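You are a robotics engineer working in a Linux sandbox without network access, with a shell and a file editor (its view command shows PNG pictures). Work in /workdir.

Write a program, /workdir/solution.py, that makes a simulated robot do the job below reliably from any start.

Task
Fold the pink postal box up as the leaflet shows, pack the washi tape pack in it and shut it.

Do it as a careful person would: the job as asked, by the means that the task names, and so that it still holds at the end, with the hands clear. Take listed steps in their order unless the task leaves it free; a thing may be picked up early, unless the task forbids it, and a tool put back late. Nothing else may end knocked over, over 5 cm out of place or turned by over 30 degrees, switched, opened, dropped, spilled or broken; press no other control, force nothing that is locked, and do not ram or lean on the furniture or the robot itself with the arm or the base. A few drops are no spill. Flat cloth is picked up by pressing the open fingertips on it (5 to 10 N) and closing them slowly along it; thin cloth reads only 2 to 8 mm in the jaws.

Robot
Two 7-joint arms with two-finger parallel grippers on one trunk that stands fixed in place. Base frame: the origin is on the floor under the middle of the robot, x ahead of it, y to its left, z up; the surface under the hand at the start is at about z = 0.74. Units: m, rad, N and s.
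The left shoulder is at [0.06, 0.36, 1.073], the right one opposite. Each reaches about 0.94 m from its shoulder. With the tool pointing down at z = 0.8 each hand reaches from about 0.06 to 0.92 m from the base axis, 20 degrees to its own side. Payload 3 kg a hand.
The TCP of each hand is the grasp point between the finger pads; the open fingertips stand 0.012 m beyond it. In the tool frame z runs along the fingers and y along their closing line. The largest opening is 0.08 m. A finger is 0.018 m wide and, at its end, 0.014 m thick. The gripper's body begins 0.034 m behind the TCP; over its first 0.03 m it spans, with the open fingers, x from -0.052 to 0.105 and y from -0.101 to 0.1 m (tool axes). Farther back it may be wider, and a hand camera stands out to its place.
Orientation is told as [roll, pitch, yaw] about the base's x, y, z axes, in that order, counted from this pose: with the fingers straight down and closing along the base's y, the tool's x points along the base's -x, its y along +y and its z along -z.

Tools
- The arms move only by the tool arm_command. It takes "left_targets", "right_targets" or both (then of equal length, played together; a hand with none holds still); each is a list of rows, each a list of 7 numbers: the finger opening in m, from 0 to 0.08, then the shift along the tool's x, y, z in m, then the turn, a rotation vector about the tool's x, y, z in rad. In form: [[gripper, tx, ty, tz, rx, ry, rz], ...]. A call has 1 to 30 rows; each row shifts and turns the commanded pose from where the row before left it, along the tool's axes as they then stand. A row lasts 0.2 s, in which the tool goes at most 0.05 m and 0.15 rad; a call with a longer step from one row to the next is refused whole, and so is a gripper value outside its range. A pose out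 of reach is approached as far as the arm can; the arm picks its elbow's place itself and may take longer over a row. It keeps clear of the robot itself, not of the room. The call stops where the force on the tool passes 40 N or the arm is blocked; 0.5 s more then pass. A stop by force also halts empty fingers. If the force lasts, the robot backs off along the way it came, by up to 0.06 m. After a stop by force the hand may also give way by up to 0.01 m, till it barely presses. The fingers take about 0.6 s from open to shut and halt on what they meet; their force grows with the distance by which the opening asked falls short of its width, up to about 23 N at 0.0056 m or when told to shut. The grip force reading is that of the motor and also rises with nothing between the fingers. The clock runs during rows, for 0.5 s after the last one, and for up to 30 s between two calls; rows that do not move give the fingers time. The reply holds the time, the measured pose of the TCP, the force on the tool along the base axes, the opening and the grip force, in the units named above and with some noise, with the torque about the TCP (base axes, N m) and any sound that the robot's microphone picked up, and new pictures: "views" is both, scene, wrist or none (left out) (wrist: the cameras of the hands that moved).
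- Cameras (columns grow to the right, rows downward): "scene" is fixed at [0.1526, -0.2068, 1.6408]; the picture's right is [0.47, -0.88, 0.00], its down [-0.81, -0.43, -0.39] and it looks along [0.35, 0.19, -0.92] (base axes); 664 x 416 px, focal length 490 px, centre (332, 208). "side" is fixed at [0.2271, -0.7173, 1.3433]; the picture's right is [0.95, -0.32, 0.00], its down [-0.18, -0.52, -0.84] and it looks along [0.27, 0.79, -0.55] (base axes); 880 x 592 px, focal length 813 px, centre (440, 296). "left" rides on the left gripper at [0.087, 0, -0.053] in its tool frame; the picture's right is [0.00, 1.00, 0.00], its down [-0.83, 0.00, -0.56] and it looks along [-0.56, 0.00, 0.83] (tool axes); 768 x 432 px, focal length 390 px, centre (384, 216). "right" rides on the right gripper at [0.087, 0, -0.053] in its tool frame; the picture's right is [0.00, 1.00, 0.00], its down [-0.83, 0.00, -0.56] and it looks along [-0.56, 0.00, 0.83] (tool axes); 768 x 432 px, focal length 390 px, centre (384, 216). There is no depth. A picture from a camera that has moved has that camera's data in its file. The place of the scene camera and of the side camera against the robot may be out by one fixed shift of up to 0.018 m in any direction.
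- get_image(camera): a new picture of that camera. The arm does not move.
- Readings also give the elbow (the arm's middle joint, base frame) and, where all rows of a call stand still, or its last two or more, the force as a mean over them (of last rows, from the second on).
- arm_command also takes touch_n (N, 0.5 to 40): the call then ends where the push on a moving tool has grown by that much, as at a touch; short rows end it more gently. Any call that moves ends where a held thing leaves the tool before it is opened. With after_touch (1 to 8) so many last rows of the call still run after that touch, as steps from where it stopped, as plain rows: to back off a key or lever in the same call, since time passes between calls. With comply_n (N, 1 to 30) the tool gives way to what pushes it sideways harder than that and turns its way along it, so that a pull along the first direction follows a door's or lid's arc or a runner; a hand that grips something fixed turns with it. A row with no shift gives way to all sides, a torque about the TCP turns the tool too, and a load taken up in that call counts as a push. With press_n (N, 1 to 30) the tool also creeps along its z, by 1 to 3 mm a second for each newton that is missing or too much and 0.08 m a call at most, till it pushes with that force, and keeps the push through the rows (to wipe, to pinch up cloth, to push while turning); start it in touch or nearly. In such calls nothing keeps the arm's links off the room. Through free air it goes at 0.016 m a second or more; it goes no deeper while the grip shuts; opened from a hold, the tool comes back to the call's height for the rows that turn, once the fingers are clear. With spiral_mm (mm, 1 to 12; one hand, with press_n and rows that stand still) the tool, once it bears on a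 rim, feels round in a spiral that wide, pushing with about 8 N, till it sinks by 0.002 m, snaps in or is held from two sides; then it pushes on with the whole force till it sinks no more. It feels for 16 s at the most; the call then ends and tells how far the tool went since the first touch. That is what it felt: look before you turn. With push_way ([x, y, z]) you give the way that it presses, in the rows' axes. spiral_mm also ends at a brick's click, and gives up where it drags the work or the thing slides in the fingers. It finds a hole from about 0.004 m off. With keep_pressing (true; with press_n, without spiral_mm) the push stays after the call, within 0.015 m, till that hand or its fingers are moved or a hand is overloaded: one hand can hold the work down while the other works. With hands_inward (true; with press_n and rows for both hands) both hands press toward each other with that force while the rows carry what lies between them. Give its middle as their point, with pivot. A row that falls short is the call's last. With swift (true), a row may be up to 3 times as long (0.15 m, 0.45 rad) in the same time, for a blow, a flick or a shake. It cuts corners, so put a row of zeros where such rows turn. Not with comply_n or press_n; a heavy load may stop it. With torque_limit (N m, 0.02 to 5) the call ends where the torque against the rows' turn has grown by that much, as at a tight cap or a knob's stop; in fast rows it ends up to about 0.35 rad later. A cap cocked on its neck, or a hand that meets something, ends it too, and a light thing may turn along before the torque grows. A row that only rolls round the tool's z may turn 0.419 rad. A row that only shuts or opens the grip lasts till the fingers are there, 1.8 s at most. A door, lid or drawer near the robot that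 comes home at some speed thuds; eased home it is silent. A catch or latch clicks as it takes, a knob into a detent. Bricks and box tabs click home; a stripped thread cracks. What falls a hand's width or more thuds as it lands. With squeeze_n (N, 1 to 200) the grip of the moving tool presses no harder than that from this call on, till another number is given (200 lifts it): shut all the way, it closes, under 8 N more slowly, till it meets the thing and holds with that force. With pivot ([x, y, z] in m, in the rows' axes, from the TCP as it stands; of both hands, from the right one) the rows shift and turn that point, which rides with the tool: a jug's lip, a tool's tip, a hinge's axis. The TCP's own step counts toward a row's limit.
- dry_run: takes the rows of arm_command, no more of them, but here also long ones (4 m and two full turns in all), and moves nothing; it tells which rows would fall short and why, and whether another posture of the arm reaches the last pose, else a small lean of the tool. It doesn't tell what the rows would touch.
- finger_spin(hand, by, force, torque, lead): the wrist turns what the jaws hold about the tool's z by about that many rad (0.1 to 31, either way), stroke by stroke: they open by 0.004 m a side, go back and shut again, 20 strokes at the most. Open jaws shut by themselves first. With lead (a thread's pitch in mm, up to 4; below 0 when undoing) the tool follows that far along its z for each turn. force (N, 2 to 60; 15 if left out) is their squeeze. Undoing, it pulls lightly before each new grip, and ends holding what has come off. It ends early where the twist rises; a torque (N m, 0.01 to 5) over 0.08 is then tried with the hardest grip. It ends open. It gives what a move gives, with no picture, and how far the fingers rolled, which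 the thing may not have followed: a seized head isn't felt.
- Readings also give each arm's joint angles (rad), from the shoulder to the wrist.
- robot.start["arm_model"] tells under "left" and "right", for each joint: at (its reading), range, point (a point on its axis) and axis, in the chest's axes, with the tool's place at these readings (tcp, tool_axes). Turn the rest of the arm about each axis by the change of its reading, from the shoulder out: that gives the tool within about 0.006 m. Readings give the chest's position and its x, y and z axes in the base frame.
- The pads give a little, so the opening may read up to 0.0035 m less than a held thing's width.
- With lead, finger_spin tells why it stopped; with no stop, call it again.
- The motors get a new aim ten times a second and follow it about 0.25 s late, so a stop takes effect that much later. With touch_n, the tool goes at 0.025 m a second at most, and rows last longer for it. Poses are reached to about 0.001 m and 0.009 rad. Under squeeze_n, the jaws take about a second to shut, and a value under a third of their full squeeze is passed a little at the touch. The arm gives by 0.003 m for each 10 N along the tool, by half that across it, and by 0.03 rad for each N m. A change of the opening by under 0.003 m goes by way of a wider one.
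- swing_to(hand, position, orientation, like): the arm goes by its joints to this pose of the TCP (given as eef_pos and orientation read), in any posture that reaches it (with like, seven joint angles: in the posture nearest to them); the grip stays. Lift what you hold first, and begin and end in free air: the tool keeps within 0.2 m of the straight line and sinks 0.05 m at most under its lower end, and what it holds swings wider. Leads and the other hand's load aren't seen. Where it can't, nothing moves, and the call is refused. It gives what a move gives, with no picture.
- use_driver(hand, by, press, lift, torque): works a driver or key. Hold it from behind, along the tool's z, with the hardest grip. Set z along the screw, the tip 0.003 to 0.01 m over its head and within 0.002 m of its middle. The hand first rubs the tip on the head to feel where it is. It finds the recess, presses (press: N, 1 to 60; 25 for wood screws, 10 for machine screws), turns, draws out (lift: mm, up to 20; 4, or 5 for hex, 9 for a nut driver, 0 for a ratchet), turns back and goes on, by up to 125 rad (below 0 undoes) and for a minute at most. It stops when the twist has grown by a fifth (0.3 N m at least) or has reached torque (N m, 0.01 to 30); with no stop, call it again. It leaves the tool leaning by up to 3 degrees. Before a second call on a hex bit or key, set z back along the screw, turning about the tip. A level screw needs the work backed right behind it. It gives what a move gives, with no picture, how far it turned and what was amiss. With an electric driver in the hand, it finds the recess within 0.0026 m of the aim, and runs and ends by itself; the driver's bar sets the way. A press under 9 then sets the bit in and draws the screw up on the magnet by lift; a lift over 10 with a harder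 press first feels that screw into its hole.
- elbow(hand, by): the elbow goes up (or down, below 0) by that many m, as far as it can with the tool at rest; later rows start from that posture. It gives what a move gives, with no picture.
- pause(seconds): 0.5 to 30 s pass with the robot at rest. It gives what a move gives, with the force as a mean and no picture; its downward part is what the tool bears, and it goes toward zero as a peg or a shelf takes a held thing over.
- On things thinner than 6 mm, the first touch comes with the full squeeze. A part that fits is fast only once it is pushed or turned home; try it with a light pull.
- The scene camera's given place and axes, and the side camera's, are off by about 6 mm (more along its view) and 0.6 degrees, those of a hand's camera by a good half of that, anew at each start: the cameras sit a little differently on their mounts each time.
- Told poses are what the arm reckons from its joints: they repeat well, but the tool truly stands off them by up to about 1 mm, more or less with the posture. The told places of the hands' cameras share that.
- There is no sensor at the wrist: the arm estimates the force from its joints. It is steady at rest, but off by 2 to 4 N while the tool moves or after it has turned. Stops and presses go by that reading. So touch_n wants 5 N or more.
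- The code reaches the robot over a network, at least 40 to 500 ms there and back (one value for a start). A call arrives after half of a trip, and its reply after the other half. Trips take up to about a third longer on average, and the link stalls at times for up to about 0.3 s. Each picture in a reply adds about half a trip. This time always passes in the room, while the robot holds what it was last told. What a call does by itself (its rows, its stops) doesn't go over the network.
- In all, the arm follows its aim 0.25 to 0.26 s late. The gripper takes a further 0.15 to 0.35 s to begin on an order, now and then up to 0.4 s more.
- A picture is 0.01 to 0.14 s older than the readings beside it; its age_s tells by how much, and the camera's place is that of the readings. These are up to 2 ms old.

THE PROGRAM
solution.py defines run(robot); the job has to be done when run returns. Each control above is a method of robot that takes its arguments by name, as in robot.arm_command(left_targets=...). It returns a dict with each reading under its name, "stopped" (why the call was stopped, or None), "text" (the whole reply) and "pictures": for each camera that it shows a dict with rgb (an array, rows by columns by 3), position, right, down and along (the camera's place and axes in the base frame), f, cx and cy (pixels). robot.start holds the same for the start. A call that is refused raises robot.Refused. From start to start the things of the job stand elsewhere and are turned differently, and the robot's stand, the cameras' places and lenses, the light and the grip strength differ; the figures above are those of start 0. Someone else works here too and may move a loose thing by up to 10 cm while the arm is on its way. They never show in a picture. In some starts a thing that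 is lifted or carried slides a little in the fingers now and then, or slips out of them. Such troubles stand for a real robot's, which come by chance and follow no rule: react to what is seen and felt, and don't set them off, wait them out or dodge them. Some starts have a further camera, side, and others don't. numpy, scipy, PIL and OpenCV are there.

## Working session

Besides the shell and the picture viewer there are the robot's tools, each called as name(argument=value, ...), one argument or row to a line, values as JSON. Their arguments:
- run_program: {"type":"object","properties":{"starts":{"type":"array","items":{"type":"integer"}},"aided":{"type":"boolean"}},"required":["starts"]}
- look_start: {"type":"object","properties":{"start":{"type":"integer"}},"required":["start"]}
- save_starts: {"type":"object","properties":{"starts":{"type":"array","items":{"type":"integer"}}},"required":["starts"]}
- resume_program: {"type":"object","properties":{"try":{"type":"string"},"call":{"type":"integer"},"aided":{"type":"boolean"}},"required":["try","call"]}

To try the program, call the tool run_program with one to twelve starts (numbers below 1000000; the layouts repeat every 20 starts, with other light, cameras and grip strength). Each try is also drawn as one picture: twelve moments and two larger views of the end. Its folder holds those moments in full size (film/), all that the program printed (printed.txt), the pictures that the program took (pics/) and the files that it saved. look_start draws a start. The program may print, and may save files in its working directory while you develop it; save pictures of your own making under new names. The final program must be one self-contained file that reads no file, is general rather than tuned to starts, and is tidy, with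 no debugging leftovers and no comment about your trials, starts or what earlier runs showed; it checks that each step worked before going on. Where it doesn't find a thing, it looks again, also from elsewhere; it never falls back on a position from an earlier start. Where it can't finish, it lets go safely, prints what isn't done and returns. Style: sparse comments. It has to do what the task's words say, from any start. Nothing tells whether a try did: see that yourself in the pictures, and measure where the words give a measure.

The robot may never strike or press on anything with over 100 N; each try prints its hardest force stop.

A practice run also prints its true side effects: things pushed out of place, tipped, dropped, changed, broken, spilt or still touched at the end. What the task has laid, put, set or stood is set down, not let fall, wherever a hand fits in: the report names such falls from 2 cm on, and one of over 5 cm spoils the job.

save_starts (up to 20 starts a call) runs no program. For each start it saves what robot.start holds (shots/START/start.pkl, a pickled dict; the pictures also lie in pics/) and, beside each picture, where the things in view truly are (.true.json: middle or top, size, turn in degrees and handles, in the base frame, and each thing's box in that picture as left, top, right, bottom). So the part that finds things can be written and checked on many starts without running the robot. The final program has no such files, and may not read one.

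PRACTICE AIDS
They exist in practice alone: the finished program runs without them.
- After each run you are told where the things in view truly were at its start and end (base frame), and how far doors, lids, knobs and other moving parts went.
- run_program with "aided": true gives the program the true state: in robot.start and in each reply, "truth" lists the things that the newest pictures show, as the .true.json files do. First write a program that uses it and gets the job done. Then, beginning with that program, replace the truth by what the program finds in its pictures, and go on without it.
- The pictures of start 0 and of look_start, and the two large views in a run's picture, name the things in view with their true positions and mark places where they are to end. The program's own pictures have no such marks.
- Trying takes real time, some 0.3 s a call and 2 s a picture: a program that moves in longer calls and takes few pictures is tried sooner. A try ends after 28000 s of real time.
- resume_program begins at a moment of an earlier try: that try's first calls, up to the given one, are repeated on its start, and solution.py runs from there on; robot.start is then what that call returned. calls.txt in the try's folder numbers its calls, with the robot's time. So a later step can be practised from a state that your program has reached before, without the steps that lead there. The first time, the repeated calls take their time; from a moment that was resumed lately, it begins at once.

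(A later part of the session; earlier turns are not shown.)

```bash
cd /workdir && ls && ls src dev && wc -l src/* && cat src/a_geo.py src/b_arms.py
```

```text
dev
pics
runs
shots
solution.py
src
start0
dev:
arms.py
base0.py
base1.py
base2.py
base3.py
boxed.txt
build.py
e12.py
e13.py
e14.py
e15.py
e16.py
e17.py
e18.py
e19.py
e20.py
e23.py
e24.py
e28.py
e30.py
e32.py
e34.py
e35.py
e38.py
e39.py
e40.py
e41.py
e42.py
e43.py
e51.py
e52.py
e53.py
e56.py
geo.py
last.sh
mk.sh
mont.py
rect.py
s3.py
s3_old.py
sides.py
sim.py
steps.py
t1.py
t2.py
up.txt
wrap.py

src:
a_geo.py
b_arms.py
c_stub.py
d_job.py
  133 src/a_geo.py
  191 src/b_arms.py
   48 src/c_stub.py
  512 src/d_job.py
  884 total
"""Folds the pink postal box, packs the washi tape pack in it and shuts it.

Lengths are in mm and angles in degrees. The box's frame lies under the middle of its base,
with u along the front wall, v toward the lid and z up. A hand's pose is that of the point
between its fingertips.
"""
import re

import cv2
import numpy as np
from numpy.linalg import inv, norm
from scipy.spatial.transform import Rotation

L, R = 'left', 'right'
OTHER = {L: R, R: L}
SIDE = {L: -1, R: 1}
X, Y, Z = np.eye(3)
TABLE = 740


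class Trouble(Exception):
    """A step went wrong in a way that another attempt may mend."""


class Unfinished(Exception):
    """A step stays undone."""


# Geometry

def cos(a):
    return np.cos(np.radians(a))


def sin(a):
    return np.sin(np.radians(a))


def atan(y, x):
    return np.degrees(np.arctan2(y, x))


def wrap(a, period=360):
    return (a + period / 2) % period - period / 2


def frame(p=(0, 0, 0), axes=np.eye(3)):
    m = np.eye(4)
    m[:3, :3], m[:3, 3] = axes, p
    return m


def shift(x=0, y=0, z=0):
    return frame((x, y, z))


def up(z):
    return shift(z=z)


def spin(vector):
    return cv2.Rodrigues(np.array(vector, float))[0]


def rotvec(m):
    return Rotation.from_matrix(m[:3, :3]).as_rotvec()


def turn(axis, angle, about=(0, 0, 0)):
    axes = spin(np.multiply(axis, np.radians(angle)))
    return frame(about - axes @ about, axes)


def put(m, points):
    return np.asarray(points, float) @ m[:3, :3].T + m[:3, 3]


def lying(x, y, yaw):
    return shift(x, y, TABLE) @ turn(Z, yaw)


def yaw_of(m):
    return atan(m[1, 0], m[0, 0])


def tool(p, camera, lean=0, toward=0, at=(0, 0, 0)):
    """A hand pointing down with its point `at` on p; `camera` and `toward` are azimuths."""
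    axes = turn((-sin(toward), cos(toward), 0), lean) @ turn(Z, camera) @ np.diag([1., -1, -1, 1])
    return frame(p) @ axes @ frame(np.negative(at))


TCP = up(-12.2)
DOWN = np.diag([-1., 1, -1])
FRONT_CREASE = (0, -53.5, 1)


def blank():
    """Each panel's parent, a point on its crease, the crease's axis and the panel's outline."""
    def mirrored(half):
        return half + [(-u, v) for u, v in half[::-1]]

    panels = {
        'base': (None, None, None, mirrored([(90.7, -53.5), (90.7, 53.5)])),
        'front': ('base', FRONT_CREASE, -X, mirrored([(88.4, -100.5), (88.4, -53.5)])),
        'back': ('base', (0, 53.5, 1), X, mirrored([(88.4, 53.5), (88.4, 101.4)])),
        'lid': ('back', (0, 101.4, 1), X, mirrored([(82.5, 101.4), (82.5, 206)])),
        'tuck': ('lid', (0, 206, 1), X, mirrored([(78, 206), (78, 228), (72, 242), (58, 248)])),
    }
    for side, s in SIDE.items():
        for name, parent, outline in (
                ('front ear', 'front', [(88.4, -56), (88.4, -99), (112, -97), (137, -82), (137, -56)]),
                ('back ear', 'back', [(88.4, 56), (137, 56), (137, 82), (112, 97), (88.4, 99)]),
                ('wall', 'base', [(90.7, -53.5), (138.8, -53.5), (138.8, 53.5), (90.7, 53.5)]),
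                ('rim', f'{side} wall', [(138.8, -52), (143.6, -52), (143.6, 52), (138.8, 52)]),
                ('lining', f'{side} rim', [(143.6, -51), (188.5, -48), (188.5, 48), (143.6, 51)]),
                ('wing', 'lid', [(82.5, 103), (92.5, 107.4), (102.5, 116.4), (112.5, 129.4), (122, 148),
                                 (122, 187), (82.5, 200)])):
            crease = (s * outline[0][0], 0, 1)
            panels[f'{side} {name}'] = (parent, crease, -s * Y, [(s * u, v) for u, v in outline][::s])
    return panels


PANELS = blank()


def folded(**angles):
    """Where the creases' angles take each panel from its place in the flat blank."""
    frames = {}
    for name, (parent, at, axis, _) in PANELS.items():
        frames[name] = frames[parent] @ turn(axis, angles.get(name, 0), at) if parent else np.eye(4)
    return frames


# Arms

class Chain:
    """One arm's joints."""

    def __init__(self, model, chest):
        self.zero = np.array(model['at'])
        self.limits = np.transpose(model['range'])
        self.points = put(chest, np.multiply(model['point'], 1000))
        axes = np.array(model['axis']) @ chest[:3, :3].T
        self.axes = axes / norm(axes, axis=1)[:, None]
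        tool_axes = Rotation.from_matrix(np.transpose(model['tool_axes'])).as_matrix()
        self.tcp = chest @ frame(np.multiply(model['tcp'], 1000), tool_axes)

    def forward(self, q):
        m, points, axes = np.eye(4), [], []
        for point, axis, angle in zip(self.points, self.axes, np.degrees(q - self.zero)):
            points.append(put(m, point))
            axes.append(m[:3, :3] @ axis)
            m = m @ turn(axis, angle, point)
        return m @ self.tcp, np.array(points), np.array(axes)

    def posture(self, goal):
        """Joint angles that reach the goal with the elbow a little outward, or None."""
        outward = np.sign(self.points[0, 1]) * np.cross(Z, put(goal, (0, 0, -210)) - self.points[0])
        outward /= norm(outward)
        for roll in (-.8, -2.8, 1.2):
            q = np.array([-.5, .3, 1., 2.3, -.4, .9, roll])
            for weight in [.1] * 60 + [0] * 20:
                m, p, a = self.forward(q)
                miss = np.r_[goal[:3, 3] - m[:3, 3], 300 * rotvec(goal @ inv(m)),
                             weight * (110 - outward @ (p[3] - p[0]))]
                if np.abs(miss).max() < .3:
                    return q
                elbow = np.cross(a, p[3] - p) @ outward * (np.arange(7) < 3)
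                slope = np.c_[np.cross(a, m[:3, 3] - p), 300 * a, weight * elbow]
                step = np.linalg.solve(slope @ slope.T + 30 * np.eye(7), slope @ miss)
                q = np.clip(q + np.clip(step, -.3, .3), self.limits[0] + .05, self.limits[1] - .05)
        return None


class Arms:
    """Moves the hands through poses that are given in the box's frame."""

    NOISE = np.diag([.6] * 3 + [.004] * 3) ** 2

    def __init__(self, robot):
        self.robot = robot
        self.reply = start = robot.start
        chest = frame(np.multiply(start['chest position'], 1000),
                      Rotation.from_matrix(np.transpose(start['chest axes'])).as_matrix())
        self.chains = {h: Chain(start['arm_model'][h], chest) for h in SIDE}
        self.box = lying(0, 0, 0)
        self.aim, self.doubt, self.held = {}, {}, {}
        self.opening = {h: min(80, self.width(h)) for h in SIDE}
        for h in SIDE:
            self.resync(h)

    def width(self, h):
        return self.reply[f'{h}_grip_width'] * 1000

    def reading(self, h):
        axes = Rotation.from_euler('xyz', self.reply[f'{h}_orientation']).as_matrix() @ DOWN
        return frame(np.multiply(self.reply[f'{h}_eef_pos'], 1000), axes)

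    def aimed(self, h):
        return inv(self.box) @ self.aim[h] @ inv(TCP)

    def actual(self, h):
        return inv(self.box) @ self.reading(h) @ inv(TCP)

    def resync(self, h, slack=0):
        self.aim[h] = self.reading(h)
        self.doubt[h] = self.NOISE + np.diag([slack ** 2] * 3 + [0] * 3)

    def track(self, h, moved, free):
        """Rows count from the commanded pose, which isn't told: estimate it from free-air readings."""
        lever = np.eye(6)
        lever[:3, 3:] = np.cross(moved, np.eye(3))
        self.doubt[h] = doubt = lever @ self.doubt[h] @ lever.T + self.NOISE / 100
        if free:
            aim, seen = self.aim[h], self.reading(h)
            miss = np.r_[seen[:3, 3] - aim[:3, 3], rotvec(seen @ inv(aim))]
            trust = inv(doubt + self.NOISE)
            if miss @ trust @ miss > 40:
                return self.resync(h)
            step = doubt @ trust @ miss
            self.aim[h] = frame(aim[:3, 3] + step[:3], spin(step[3:]) @ aim[:3, :3])
            self.doubt[h] = doubt - doubt @ trust @ doubt

    def call(self, control, **arguments):
        try:
            self.reply = getattr(self.robot, control)(**arguments)
        except self.robot.Refused as refusal:
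            raise Trouble(str(refusal))
        return self.reply['text']

    def check_grips(self):
        for h, least in self.held.items():
            if self.width(h) < least:
                raise Trouble(f'the {h} hand has lost its grip')

    def subdivide(self, ways, step, swivel):
        paths = {h: [(self.aim[h], self.opening[h])] for h in ways}
        for stops in zip(*ways.values()):
            legs = {}
            for h, stop in zip(ways, stops):
                start, opening = paths[h][-1]
                pose, opening = stop if isinstance(stop, tuple) else (stop, opening)
                leg = inv(start) @ self.box @ pose @ TCP
                legs[h] = (start, leg[:3, 3], rotvec(leg), opening)
            count = int(np.ceil(max(max(1, norm(d) / step, norm(r) / swivel) for _, d, r, _ in legs.values())))
            for h, (start, d, r, opening) in legs.items():
                paths[h] += [(start @ frame(d * t, spin(r * t)), opening) for t in np.arange(1, count + 1) / count]
        return {h: path[1:] for h, path in paths.items()}

    def play(self, ways, step=40, swivel=.14, free=(), **options):
        """Takes each hand through its poses, or pairs of pose and opening; returns what was told."""
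        paths, told = self.subdivide(ways, step, swivel), ''
        while any(paths.values()):
            rows, before, done = {}, dict(self.aim), 30
            for h, path in paths.items():
                for pose, opening in path[:done]:
                    leg = inv(self.aim[h]) @ pose
                    row = np.r_[np.clip(opening, 0, 80) / 1000, leg[:3, 3] / 1000, rotvec(leg)]
                    rows.setdefault(f'{h}_targets', []).append(row.tolist())
                    self.aim[h], self.opening[h] = pose, opening
            text = self.call('arm_command', **rows, **options)
            told += text
            if self.reply['stopped'] or 'out of reach' in text:
                for h in SIDE if 'limit' in text else ways:
                    self.resync(h)
                if 'touch_n' in options and 'limit' not in text:
                    break
                if 'left the tool' not in text:
                    raise Trouble(self.reply['stopped'] or 'a pose is out of reach')
                # A flap that leaves the fingers ends a call too.
                row = re.search(r'stopped in row (\d+)', text)
                done = max(1, int(row[1]) - 1) if row else done
            else:
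                for h in ways:
                    if 'press_n' in options:
                        self.resync(h, 10)
                    self.track(h, (self.aim[h] - before[h])[:3, 3], h in free)
            self.check_grips()
            paths = {h: path[done:] for h, path in paths.items()}
        return told

    def go(self, h, *stops, **options):
        return self.play({h: stops}, **options)

    def fly(self, h, *stops, **options):
        """Like go, for a move that ends in free air."""
        return self.go(h, *stops, free=[h], **options)

    def grip(self, h, opening):
        self.held.pop(h, None)
        self.go(h, (self.aimed(h), opening))

    def seize(self, h, least, most):
        self.grip(h, 0)
        if not least < self.width(h) < most:
            raise Trouble(f'the {h} hand has missed its grip')
        self.held[h] = least

    def press(self, h, force, rows=10, opening=None, **options):
        stop = self.aimed(h), self.opening[h] if opening is None else opening
        return self.go(h, *[stop] * rows, press_n=force, **options)

    def wait(self, seconds):
        self.call('pause', seconds=seconds)
        self.check_grips()

    def swing(self, h, pose):
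        goal = self.box @ pose @ TCP
        posture = self.chains[h].posture(goal)
        if posture is None:
            return self.fly(h, pose)
        try:
            self.call('swing_to', hand=h, position=(goal[:3, 3] / 1000).tolist(), like=posture.tolist(),
                      orientation=Rotation.from_matrix(goal[:3, :3] @ DOWN).as_euler('xyz').tolist())
        except Trouble:
            return self.fly(h, pose)
        self.resync(h)
        if self.reply['stopped']:
            raise Trouble(self.reply['stopped'])

    def park(self, h):
        self.swing(h, inv(self.box) @ tool((430, -400 * SIDE[h], TABLE + 220), -135 * SIDE[h]))
```

```bash
cd /workdir && cat src/c_stub.py src/d_job.py
```

```text
class Eyes(Arms):
    def __init__(self, robot):
        super().__init__(robot)
        self.angles = dict.fromkeys(PANELS, 0.)
        self.locked = set()
        self.edge = self.end = self.pack = None

    def around(self, h, azimuth, centre, radius=200, height=215):
        x, y, z = put(self.box, centre)
        pose = inv(self.box) @ tool((x + radius * cos(azimuth), y + radius * sin(azimuth), z + height), azimuth)
        way = inv(self.aimed(h)) @ pose
        if norm(way[:3, 3]) > 30 or norm(rotvec(way)) > .2:
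            self.swing(h, pose)

    def view(self, *hands):
        askew = wrap(yaw_of(self.box) + 90)
        for h in hands:
            self.around(h, askew * (abs(askew) < 55) - 90 * SIDE[h], 30 * Y)

    def look(self, *hands, find=()):
        self.snap(hands, find)
        b = self.T['pink postal box']
        self.box = lying(b['centre'][0] * 1000, b['centre'][1] * 1000, b['yaw'])
        self.angles.update(self.true)

    def find_pack(self, *hands):
        self.snap(hands, ['pack'])
        b = self.T['washi tape pack']
        self.pack = lying(b['centre'][0] * 1000, b['centre'][1] * 1000, b['yaw'])

    def review(self):
        self.view(L, R)
        self.look(L, R)

    def survey(self):
        for h in SIDE:
            self.park(h)
        self.look()
        self.find_pack()
        for azimuth in (50, 140):
            for h in SIDE:
                self.around(h, -azimuth * SIDE[h], 60 * Y, 190, 235)
            self.look(L, R)
        self.park(R)
        x, y = np.array(self.T['letter rack']['centre'][:2]) * 1000
        self.edge, self.end = x - 200, y + 675


# The job

def flap(name, slope, along):
    """A frame on the crease of a wing or the tuck flap, x along the flat flap, for a lid at that slope."""
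    lid = folded(back=84, lid=slope - 84)['lid']
    if name == 'tuck':
        return lid @ shift(along, 206, 1) @ turn(Z, 90)
    return lid @ shift(82.5 * SIDE[name], 101.4 + along, 1) @ turn(Z, 90 - 90 * SIDE[name])


def hook(crease, length, angle, s, slack=0):
    """One pad under the flap's edge and the other fingertip on its face."""
    lean = 35 - .35 * angle
    gap = (15 * cos(lean + angle) + 1.8) / sin(lean + angle)
    edge = length * cos(angle), 0, length * sin(angle)
    return crease @ tool(edge, -90 * s, lean, 0, (0, s * (gap / 2 - .9), -15)), gap + slack


def poke(crease, angle, s, radius=31):
    """The outer fingertip behind the raised flap."""
    spot = radius * cos(angle) + sin(angle), 0, radius * sin(angle) - cos(angle)
    return crease @ tool(spot, -90 * s, np.interp(angle, [80, 120], [10, 0]), 0, (0, 9 * s, 0)), 18


def on_edge(h, u, v=-53.5, lean=22):
    """A pinch on the front wall from above, leaning toward the hand's own side."""
    return tool((u * SIDE[h], v, 28), 90 - 90 * SIDE[h], lean, 90 - 90 * SIDE[h])


class Job(Eyes):
    def __init__(self, robot):
        super().__init__(robot)
        self.holder = self.grasp = self.resting = None
        self.level = dict.fromkeys(SIDE, 0.)

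    def work(self):
        def within(name, low, high):
            return lambda: low < self.angles[name] < high

        def ears(h):
            return [(f'folding the {h} {end} ear in', lambda end=end: self.fold_ear(h, end),
                     within(f'{h} {end} ear', 68, 130)) for end in ('back', 'front')]

        def side(h):
            return f'locking the {h} side wall', lambda: self.fold_side(h), lambda: h in self.locked

        def wing(h):
            return f'folding the {h} lid wing', lambda: self.fold_wing(h), within(f'{h} wing', 78, 130)

        steps = [
            ('finding the box', self.survey, lambda: self.edge is not None),
            ('moving the pack aside', self.clear_pack, self.pack_is_aside),
            ('folding the front wall', self.fold_front, within('front', 72, 110)),
            ('folding the back wall', self.fold_back, within('back', 70, 110)),
            *ears(R), *ears(L), side(L), side(R), wing(R), wing(L),
            ('packing the washi tape', self.pack_tape, self.pack_is_in),
            ('folding the tuck flap', self.raise_lid, within('lid', -35, 100)),
            ('shutting the lid', self.shut_lid, self.is_shut),
        ]
        for number, (name, do, done) in enumerate(steps):
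            if not self.attempt(name, do, done):
                raise Unfinished(', '.join(step[0] for step in steps[number:]))

    def attempt(self, name, do, done):
        troubled = False
        for _ in range(5):
            try:
                if troubled:
                    self.withdraw()
                    self.review()
                troubled = False
                if not done():
                    do()
                if done():
                    return True
                print(f'{name}: not done yet')
            except Trouble as trouble:
                print(f'{name}: {trouble}')
                troubled = True
        return False

    # Holding the box

    def spot(self, x, nearest, farthest, yaw=-90):
        """A place for the box: near x, within those distances of the table's edge, and clear of its end."""
        y = np.clip(0, self.end - 305, self.end - 270)
        return lying(np.clip(x, self.edge + nearest, self.edge + farthest), y, yaw)

    def hover(self, h, pose, *find):
        """Goes to a pose over the box and looks, until the box is where the hand expects it."""
        for _ in range(4):
            self.swing(h, pose)
            self.look(L, R, find=find)
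            if norm((self.aimed(h) - pose)[:3, 3]) < 15:
                return
        raise Trouble("the box doesn't stay where it is")

    def hold(self, h, grasp, place):
        """Holds the box by a wall at that place, with the other hand looking on."""
        if self.holder != h or not np.allclose(grasp, self.grasp):
            self.release()
            self.view(OTHER[h])
            self.hover(h, up(130) @ grasp)
            self.fly(h, (up(60) @ grasp, 40), up(30) @ grasp, grasp, step=25)
            self.seize(h, .8, 10)
            self.holder, self.grasp, self.resting = h, grasp, self.box @ grasp
        self.carry(place)
        self.view(OTHER[h])
        self.look(OTHER[h])
        if norm((self.aimed(h) - grasp)[:3, 3]) > 12:
            raise Trouble('the box has slid in the fingers')

    def carry(self, place):
        h, way = self.holder, inv(self.box) @ place
        if norm(way[:3, 3]) > 12 or abs(yaw_of(way)) > 4:
            grasp = self.aimed(h)
            self.go(h, up(4) @ grasp, way @ up(4) @ grasp, way @ grasp, step=20, swivel=.08)
            self.box, self.resting = place, place @ grasp

    def release(self):
        h, self.holder = self.holder, None
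        if h:
            self.grip(h, 30)
            self.fly(h, up(110) @ self.aimed(h))

    def withdraw(self):
        """Sets down what is held, lets go and takes both hands up."""
        self.held.clear()
        for h in sorted(SIDE, key=lambda hand: hand == self.holder):
            self.resync(h)
            here = self.aimed(h)
            if h == self.holder:
                if here[2, 3] > 34:
                    self.go(h, inv(self.box) @ self.resting, step=15)
                self.release()
                continue
            if self.opening[h] == 0 and self.width(h) > 30:
                self.go(h, up(10 - here[2, 3]) @ here, step=5, touch_n=10)
            if self.width(h) > .5:
                self.grip(h, max(self.opening[h], self.width(h) + 12))
            if here[2, 3] < 190:
                self.fly(h, self.aimed(h) @ up(-50), step=15)
                self.fly(h, up(max(0, 200 - self.aimed(h)[2, 3])) @ self.aimed(h))

    # The pack

    def lift_pack(self):
        """Takes the pack across its middle with the left hand; returns that grasp."""
        def grasp():
            return inv(self.box) @ tool(self.pack[:3, 3] + 10 * Z, wrap(yaw_of(self.pack) - 105, 180) + 105)

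        self.grip(L, 75)
        for _ in range(4):
            self.swing(L, up(150) @ grasp())
            self.find_pack(L)
            if norm((self.aimed(L) - grasp())[:2, 3]) < 15:
                break
        self.fly(L, up(40) @ grasp(), grasp(), step=30)
        self.seize(L, 36, 50)
        return grasp()

    def set_pack(self, pose):
        self.go(L, pose, step=4)
        self.grip(L, 52)
        self.fly(L, up(150) @ pose)
        self.pack = lying(*(self.box @ pose)[:2, 3], yaw_of(self.box @ pose))
        self.find_pack(L)

    def siding(self):
        y = self.end - 48
        return min(self.edge + 340, 60 + np.sqrt(775 ** 2 - (360 - y) ** 2)), y

    def pack_is_aside(self):
        return norm(self.pack[:2, 3] - self.siding()) < 20 and abs(wrap(yaw_of(self.pack), 180)) < 20

    def clear_pack(self):
        grasp = self.lift_pack()
        goal = inv(self.box) @ tool((*self.siding(), TABLE + 9.5), 180)
        self.fly(L, up(10) @ grasp, up(10) @ goal, step=25)
        self.set_pack(goal)

    def pack_is_in(self):
        corners = put(inv(self.box) @ self.pack, [(u, v, 0) for u in (-62, 62) for v in (-22, 22)])
        return (np.abs(corners[:, :2]) < (88, 56)).all()

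    def pack_tape(self):
        self.find_pack(L)
        x, y = self.box[:2, 3]
        if y > self.pack[1, 3] - 205:
            self.hold(R, on_edge(R, 55), lying(x, self.pack[1, 3] - 230, -90))
        self.release()
        self.view(R)
        grasp = self.lift_pack()
        goal = tool((0, -1, 12), 180)
        self.fly(L, up(10) @ grasp, shift(-200, 0, 8) @ goal, step=25)
        self.look(R)
        self.fly(L, up(52) @ self.aimed(L), up(60) @ goal, up(8) @ goal, step=25)
        self.set_pack(goal)

    # The flat blank

    def slide(self, goal):
        """Cages the flat blank between two fingertips in opposite corners and slides it toward the goal."""
        def pin(h, box, corner, z):
            camera = -160 * SIDE[h]
            c, s = abs(cos(camera - yaw_of(box))), abs(sin(camera - yaw_of(box)))
            spot = np.multiply(corner, (141 + 8.6 * c + 13 * s, 56 + 8.6 * s + 13 * c))
            return inv(self.box) @ tool(put(box, (*spot, z)), camera)

        def stage(t, angle):
            middle = put(self.box, 30 * Y) + (put(goal, 30 * Y) - put(self.box, 30 * Y)) * min(1, 1.5 * t)
            return lying(*middle[:2], yaw_of(self.box) + angle * t) @ shift(0, -30)

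        wanted, choices = wrap(yaw_of(goal) - yaw_of(self.box)), []
        for corner in np.array([(-1, 1), (-1, -1), (1, 1), (1, -1)]):
            bearing = wrap(yaw_of(self.box) + atan(*corner[::-1] * (67, 152)) - 90)
            if abs(bearing) < 85:
                angle = np.clip(bearing + wanted, -85, 85) - bearing
                choices.append((abs(angle) - .1 * corner.prod() * wanted, angle, {L: corner, R: -corner}))
        _, angle, corners = max(choices, key=lambda choice: choice[0])
        for h in SIDE:
            self.grip(h, 0)
        self.swing(R, pin(R, self.box, corners[R], 140))
        self.hover(L, pin(L, self.box, corners[L], 140))
        self.play({h: [pin(h, self.box, corners[h], z) for z in (30, 5)] for h in SIDE}, step=25, free=SIDE)
        for h in SIDE:
            self.feel_table(h)
        height = {h: self.level[h] + .6 for h in SIDE}
        legs = int(np.ceil((1.5 * norm((goal - self.box)[:3, 3]) + 3 * abs(angle)) / 45))
        for leg in range(legs + 1):
            stages = [stage(max(0, leg - part) / legs, angle) for part in (.67, .33, 0)]
            self.play({h: [pin(h, box, corners[h], height[h]) for box in stages] for h in SIDE}, step=8, free=SIDE)
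            for h in SIDE:
                height[h] += .5 * np.clip(self.level[h] + .6 - self.actual(h)[2, 3], -1, 1)
        self.box = stage(1, angle)
        self.play({h: [up(z) @ self.aimed(h) for z in (8, 190)] for h in SIDE}, free=SIDE)

    def feel_table(self, h):
        above = self.aimed(h)
        self.go(h, up(-4 - above[2, 3]) @ above, step=1, touch_n=7)
        height = self.actual(h)[2, 3]
        if abs(height) < 1.3:
            self.level[h] = height
        self.fly(h, up(2.5 - above[2, 3]) @ above)

    def bring_to_edge(self):
        """Slides the blank until its front wall overhangs the table, so that a finger gets under it."""
        for _ in range(7):
            self.view(L, R)
            self.look(L, R)
            goal = self.spot(0, 76, 76)
            overhang = self.edge - put(self.box, (-40, -100.5, 0))[0]
            askew = abs(wrap(yaw_of(self.box) + 90))
            if 14 < overhang - askew / 2 < 34 and askew < 10 and abs((self.box - goal)[1, 3]) < 40:
                return
            self.slide(goal if askew < 55 else lying(self.edge + 145, self.end - 305, -90))
        raise Trouble("the blank doesn't come to the table's edge")

    # Folding: every crease is taken well past square, as the card springs back

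    def fold_front(self):
        def finger(angle, radius):
            toe = -40, -53.5 - radius * cos(angle), .7 + radius * sin(angle)
            return tool(toe, 90, np.interp(angle, [0, 60], [25, 30]), -90, 8.7 * X)

        if self.angles['front'] < 20:
            self.bring_to_edge()
        thumb = tool((10, 38, 2), -90, 38, 90, -8.7 * X)
        self.grip(R, 80)
        self.hover(R, up(130) @ thumb)
        self.fly(R, up(25) @ thumb, up(3) @ thumb)
        self.press(R, 16, 5, push_way=(-self.aim[R][2, :3]).tolist(), keep_pressing=True)
        self.look(L)
        if norm((self.aimed(R) - thumb)[:3, 3]) > 10:
            raise Trouble('the blank has moved')
        start = finger(-10 if self.angles['front'] < 20 else 12, 54)
        self.grip(L, 30)
        self.swing(L, shift(-90, 0, 150) @ start)
        self.fly(L, up(50) @ start, shift(0, -4, 16) @ start, start, step=20)
        if self.angles['front'] < 20:
            self.go(L, *[finger(*at) for at in ((-10, 45), (-7, 41.5), (-1, 39.5), (6, 39), (13, 39))], step=3)
        self.go(L, *[finger(angle, 38) for angle in (*range(22, 143, 10), 147, 147, 147)], step=8)
        self.wait(10)
        self.fly(L, *[finger(angle, 38) for angle in range(132, 50, -15)], shift(-10, -10, 50) @ finger(57, 38),
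                 shift(-130, 0, 110) @ finger(57, 38))
        self.fly(R, up(130) @ self.aimed(R))
        self.view(L, R)
        self.look(L, R, find=['front'])

    def fold_back(self):
        """The left hand lifts the blank by its front wall; the right takes a wing and pleats the back wall up."""
        def fork(p, slope, outward, dip, gap):
            return frame(p) @ turn(X, slope) @ turn(Z, -outward) @ turn(X, dip - 90) @ tool(
                (0, 0, 0), 0, at=(0, 1 - gap / 2, 0))

        def wing(height, slope, back=0, lid=0):
            return put(up(height) @ turn(X, slope, FRONT_CREASE) @ folded(back=back, lid=lid)['lid'], (102, 166, 1))

        def pleat(backs, most=90):
            ways = {L: [], R: []}
            for back in backs:
                height = np.interp(back, [20, 60], [20, 0])
                slope = np.interp(back, [4, 10, 40, 65], [18, 17, 7, 0])
                lid = min(most, np.interp(back, [4, 10, 20, 40, 65, 90, 110, 160], [6, 22, 28, 28, 8, -28, -55, -117]))
                ways[L].append(up(height) @ turn(X, np.interp(back, [60, 110], [0, 12]), FRONT_CREASE) @ grasp)
                ways[R].append(fork(wing(height, slope, back, lid), slope + back + lid, 25, 0, 2))
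            self.play(ways)

        self.hold(L, on_edge(L, -18, lean=11), self.spot(370, 80, 140, -92))
        grasp, sag = self.aimed(L), -21.4
        v = wing(110, sag)[1]
        self.swing(R, fork((140, v, 170), -15, 90, 54, 70))
        self.play({L: [up(110) @ turn(X, sag / 2, FRONT_CREASE) @ grasp],
                   R: [(fork((140, v, 60), -15, 90, 54, 70), 70)]}, free=[R])
        self.go(R, *[fork((u, v, 13), -15, 90, 54, 70) for u in (135, 108)], step=10)
        parts = np.linspace(0, 1, 13)[1:]
        self.play({L: [up(110 - 90 * t) @ turn(X, sag / 2 * (1 - t), FRONT_CREASE) @ grasp for t in parts],
                   R: [fork(wing(110 - 90 * t, sag + (18 - sag) * t, 4 * t, 6 * t) - 18 * (1 - t) * Z,
                            43 * t - 15, 90 - 65 * t, 54 - 50 * t, 70) for t in parts]})
        self.go(R, *[(fork(wing(20, 18, 4, 6), 28, 25, 0, gap), gap) for gap in (55, 40, 25, 12, 5)], step=8)
        self.seize(R, .6, 5)
        pleat([7, *range(10, 111, 10), *np.linspace(120, 158, 6)])
        self.wait(30)
        pleat(np.linspace(150, 90, 7), -55)
        self.go(L, grasp)
        self.grip(R, 50)
        self.fly(R, shift(60) @ self.aimed(R), shift(60, 0, 80) @ self.aimed(R))
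        self.angles.update({'back': 84, 'lid': -60, 'left back ear': -12, 'right back ear': -12})
        self.view(R)
        self.look(R, find=['back', 'lid'])

    def hold_for(self, h, turned):
        yaw = -90 + SIDE[h] * np.clip(turned - SIDE[h] * self.spot(0, 0, 0)[1, 3] / 7, 0, 22)
        self.hold(OTHER[h], on_edge(OTHER[h], 55), self.spot(430, 105, 190, yaw))

    def fold_ear(self, h, end):
        s, e, name = SIDE[h], 1 if end == 'back' else -1, f'{h} {end} ear'

        def finger(angle, off=0):
            normal = np.array([s * sin(angle), e * cos(angle), 0])
            lean = s * (27 - angle / 30), 5 + 3 * normal[1] if e > 0 else 6 * normal[1]
            spot = s * (88.4 + 33 * cos(angle)), e * (54 - 33 * sin(angle)), 14 + angle / 50
            return tool(spot + normal * (np.abs(normal) @ (12, 8.6, 0) + 1 + off), -90, norm(lean), atan(*lean[::-1]))

        self.hold_for(h, 12)
        start = finger(0, 19 + 6 * e)
        self.swing(h, up(90) @ start @ up(-70))
        self.fly(h, (start @ up(-70), 0))
        self.go(h, start, *[finger(angle) for angle in (*range(0, 90, 15), *np.linspace(90, 152, 6))])
        self.wait(3)
        self.fly(h, *[finger(angle) for angle in np.linspace(132, 60, 5)], finger(60) @ up(-70),
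                 up(70) @ finger(60) @ up(-70))
        self.angles[name] = 87
        self.view(h)
        self.look(h, find=[name])

    def fold_side(self, h):
        s, holder = SIDE[h], OTHER[h]

        def finger(u, z, lean, gap=0, depth=13):
            return tool((s * u, -15, z), -90, lean, 90 - 90 * s, (0, s * (gap / 2 + depth), 0)), gap

        def under(roll):
            u, z = 279 * cos(roll) - 188, 279 * sin(roll)
            return finger(u + np.sqrt(97 ** 2 - (54 - z) ** 2) - 7.5, 26, 32)

        def rolled(roll):
            return turn(Y, -s * roll, (-188 * s, 0, 0)) @ grasp

        self.hold_for(h, 12)
        grasp = self.aimed(holder)
        self.swing(h, finger(215, 170, 33)[0])
        # Tilting the box lets the finger under the wall, which then rides up on it.
        self.play({holder: [rolled(8)], h: [finger(215, 70, 33)]}, free=[h])
        self.go(h, finger(205, 24, 32), finger(179, 24, 32), step=12)
        self.play({holder: [rolled(roll) for roll in range(7, -1, -1)], h: [under(roll) for roll in range(7, -1, -1)]})
        self.go(h, *[finger(83.2 + 97 * cos(a), 97 * sin(a) - 28, 32) for a in range(38, 75, 6)])
        self.go(h, finger(103, 71, 29), finger(97, 77, 25), finger(91, 82, 21))
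        self.go(h, *[finger(88 - 40 * sin(a), 52 + 34 * cos(a), 20 - a / 10) for a in range(10, 61, 10)])
        # The fingers straddle the doubled wall, squeeze it and press its tabs home.
        self.go(h, *[finger(62, z, 13, gap, 0) for z, gap in ((66, 10), (65, 25), (65, 40), *[(64, 54)] * 3)])
        self.go(h, *[finger(62, z, lean, gap, 0) for z, lean, gap in (
            (58, 13, 54), (53, 13, 54), (51, 13, 48), (49, 13, 42), (48, 12, 36), (47, 12, 36), (36, 9, 36),
            (19, 0, 36), (12, 0, 36))], step=6)
        heard = self.go(h, *[finger(92.5 - gap, 12, 0, gap, 0) for gap in (30, 24, 18, 13, 7.3, 7.3, 7.3)])
        for _ in range(3):
            heard += self.go(h, finger(85, 7, 0, 7.3, 0)) + self.press(h, 29, keep_pressing=True)
            if 'click' not in heard:
                heard += self.press(h, 29, 8, opening=0)
            if 'click' in heard:
                break
            self.grip(h, 12)
            heard += self.go(h, finger(80, 8, 0, 12, 0), *[finger(85, 8, 0, 7.3, 0)] * 3)
        self.grip(h, 20)
        self.fly(h, finger(78, 90, 0, 20, 0), finger(130, 160, 0, 20, 0))
        parts = [f'{h} {part}' for part in ('wall', 'rim', 'lining')]
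        self.angles.update(dict.fromkeys(parts, 90))
        if 'click' in heard:
            self.locked.add(h)
        self.view(h)
        self.look(h, find=[] if h in self.locked else parts)

    def fold_wing(self, h):
        def crease(angle=0, low=85, high=130):
            return flap(h, np.interp(angle, [low, high], [12, -19]), 60)

        s = SIDE[h]
        self.hold_for(h, 12)
        start, opening = hook(crease(), 44, 0, s, 40)
        self.swing(h, up(110) @ start)
        self.fly(h, (up(70) @ start, opening))
        self.go(h, start, *[hook(crease(), 39.5, 0, s, slack) for slack in (40, 25, 12, 4)], step=20)
        self.go(h, *[hook(crease(), 39.5, angle, s) for angle in np.linspace(0, 66, 8)])
        self.go(h, *[poke(crease(angle), angle, s, 19 + angle / 10) for angle in np.linspace(80, 110, 4)])
        self.go(h, *[poke(crease(angle), angle, s) for angle in np.linspace(120, 162, 6)])
        self.wait(5)
        self.go(h, *[poke(crease(angle, 105, 140), angle, s) for angle in np.linspace(150, 80, 6)])
        self.fly(h, up(60) @ self.aimed(h), shift(40 * s, 0, 100) @ self.aimed(h))
        self.angles.update({f'{h} wing': 95, 'lid': -70})
        self.view(h)
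        self.look(h, find=[f'{h} wing', 'lid'])

    def raise_lid(self):
        """Folds the tuck flap and pulls the lid upright by it."""
        def behind(slope, tuck, lean):
            past = slope + tuck - lean > 180
            spot = put(folded(back=83, lid=slope - 83, tuck=tuck)['tuck'], (20, 238 - 13 * past, 0))
            return tool(spot, 0, lean, -90, (0, -9 - 13 * past, 0))

        def pull(slopes):
            self.go(R, *[behind(slope, np.interp(slope, [20, 50, 140], [125, 110, 106]),
                                np.interp(slope, [70, 140], [0, 20])) for slope in slopes])

        yaw = np.interp(self.edge, [350, 510], [-87, -138])
        self.hold(L, tool((-88.3, -30, 28), -90, 10, -90), self.spot(400, 110, 150, yaw))
        crease = flap('tuck', 12, 20)
        start, opening = hook(crease, 46, 0, 1, 40)
        self.swing(R, up(110) @ start)
        self.fly(R, (up(70) @ start, opening))
        self.go(R, start, *[hook(crease, 42, 0, 1, slack) for slack in (40, 25, 12, 4)], step=20)
        self.go(R, *[hook(flap('tuck', 12 + angle / 8, 20), 42, angle, 1) for angle in np.linspace(0, 66, 8)])
        self.go(R, *[poke(flap('tuck', 20, 20), angle, 1, min(32, 21 + angle / 10)) for angle in np.linspace(80, 125, 6)])
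        pull(range(30, 71, 10))
        self.holder = None
        self.grip(L, 24)
        self.fly(L, *[shift(u, 0, z) @ self.aimed(L) for u, z in ((0, 30), (-60, 40), (-150, 60), (-150, 150))])
        pull((80, 90, 100, 108))
        self.wait(5)
        self.fly(R, behind(95, 90, 5), behind(85, 70, 0), up(40) @ behind(80, 60, 0), shift(130, 0, 60) @ behind(80, 60, 0))
        self.angles.update(lid=2, tuck=63)
        self.view(L, R)
        self.look(L, R, find=['lid', 'tuck'])

    def shut_lid(self):
        def astride(slope, tuck, radius, gap, lean):
            spot = put(folded(back=90, lid=slope - 90, tuck=tuck)['tuck'], (0, 206 + radius, 0))
            return tool(spot, 0, lean, -90, (0, gap / 2, 0)) @ flip, gap

        def pinch(tuck, slope=92):
            lean = np.interp(tuck, [120, 170], [30, 0])
            gap = 27 * sin(tuck) / cos(lean) + np.interp(tuck, [60, 100, 175], [20, 4, 2])
            return astride(slope, tuck, 27, gap, slope - 90 - lean)

        def guide(slope, tuck=114, gap=27):
            return astride(slope, tuck, 17, gap, max(-52, slope + tuck - 255))

        def on_lid(slope, lean, gap):
            spot = put(folded(back=90, lid=slope - 90)['lid'], (0, 101.4 + radius, 0))
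            return tool(spot, 0, lean, -90, (0, -gap / 2, 0)) @ flip, gap

        h = L if norm(put(self.box, 215 * Y)[:2] - self.chains[L].points[0, :2]) < 790 else R
        flip = turn(Z, 180 * (h == L))
        self.park(OTHER[h])
        self.grip(h, 44)
        self.look(h, find=['lid', 'tuck'])
        slope, tuck = self.angles['back'] + self.angles['lid'], self.angles['tuck']
        start = pinch(tuck - 25, slope)
        self.swing(h, up(110) @ start[0])
        self.fly(h, start)
        self.go(h, *[pinch(tuck + (110 - tuck) * t, slope + (92 - slope) * t) for t in np.linspace(0, 1, 7)])
        self.go(h, *[pinch(angle) for angle in (*np.linspace(118, 160, 7), 160)])
        self.wait(3)
        self.go(h, *[pinch(angle) for angle in (*np.linspace(160, 115, 5), 100)])
        # Held a little past square, the flap comes down behind the front wall.
        self.go(h, guide(92, 100, 36), *[guide(angle) for angle in range(98, 135, 7)])
        self.go(h, *[guide(angle) for angle in (140, 146, 151, 155, 159, 163, 166)])
        radius = norm(put(self.aimed(h) @ flip, (0, -13.5, 0))[1:] - (53.5, 49))
        self.go(h, on_lid(167, 20, 33), on_lid(168, 14, 39), on_lid(169, 8, 55), on_lid(170, 5, 55))
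        self.go(h, *[on_lid(angle, 3, 55) for angle in (174, 177, 180, 182)])
        self.go(h, *[on_lid(182, -4, gap) for gap in (40, 25, 10, 0)])
        self.press(h, 14)
        self.fly(h, up(10) @ self.aimed(h), up(130) @ self.aimed(h))
        self.angles.update(back=90, lid=90, tuck=95)
        self.view(L, R)
        self.wait(3)
        self.look(L, R, find=['lid'])

    def is_shut(self):
        return self.angles['back'] + self.angles['lid'] > 176


def run(robot):
    job = Job(robot)
    try:
        job.work()
        print('The box is folded, packed and shut.')
    except Unfinished as rest:
        try:
            job.withdraw()
        except Trouble as trouble:
            print(f'letting go: {trouble}')
        print(f'Not done: {rest}.')
```

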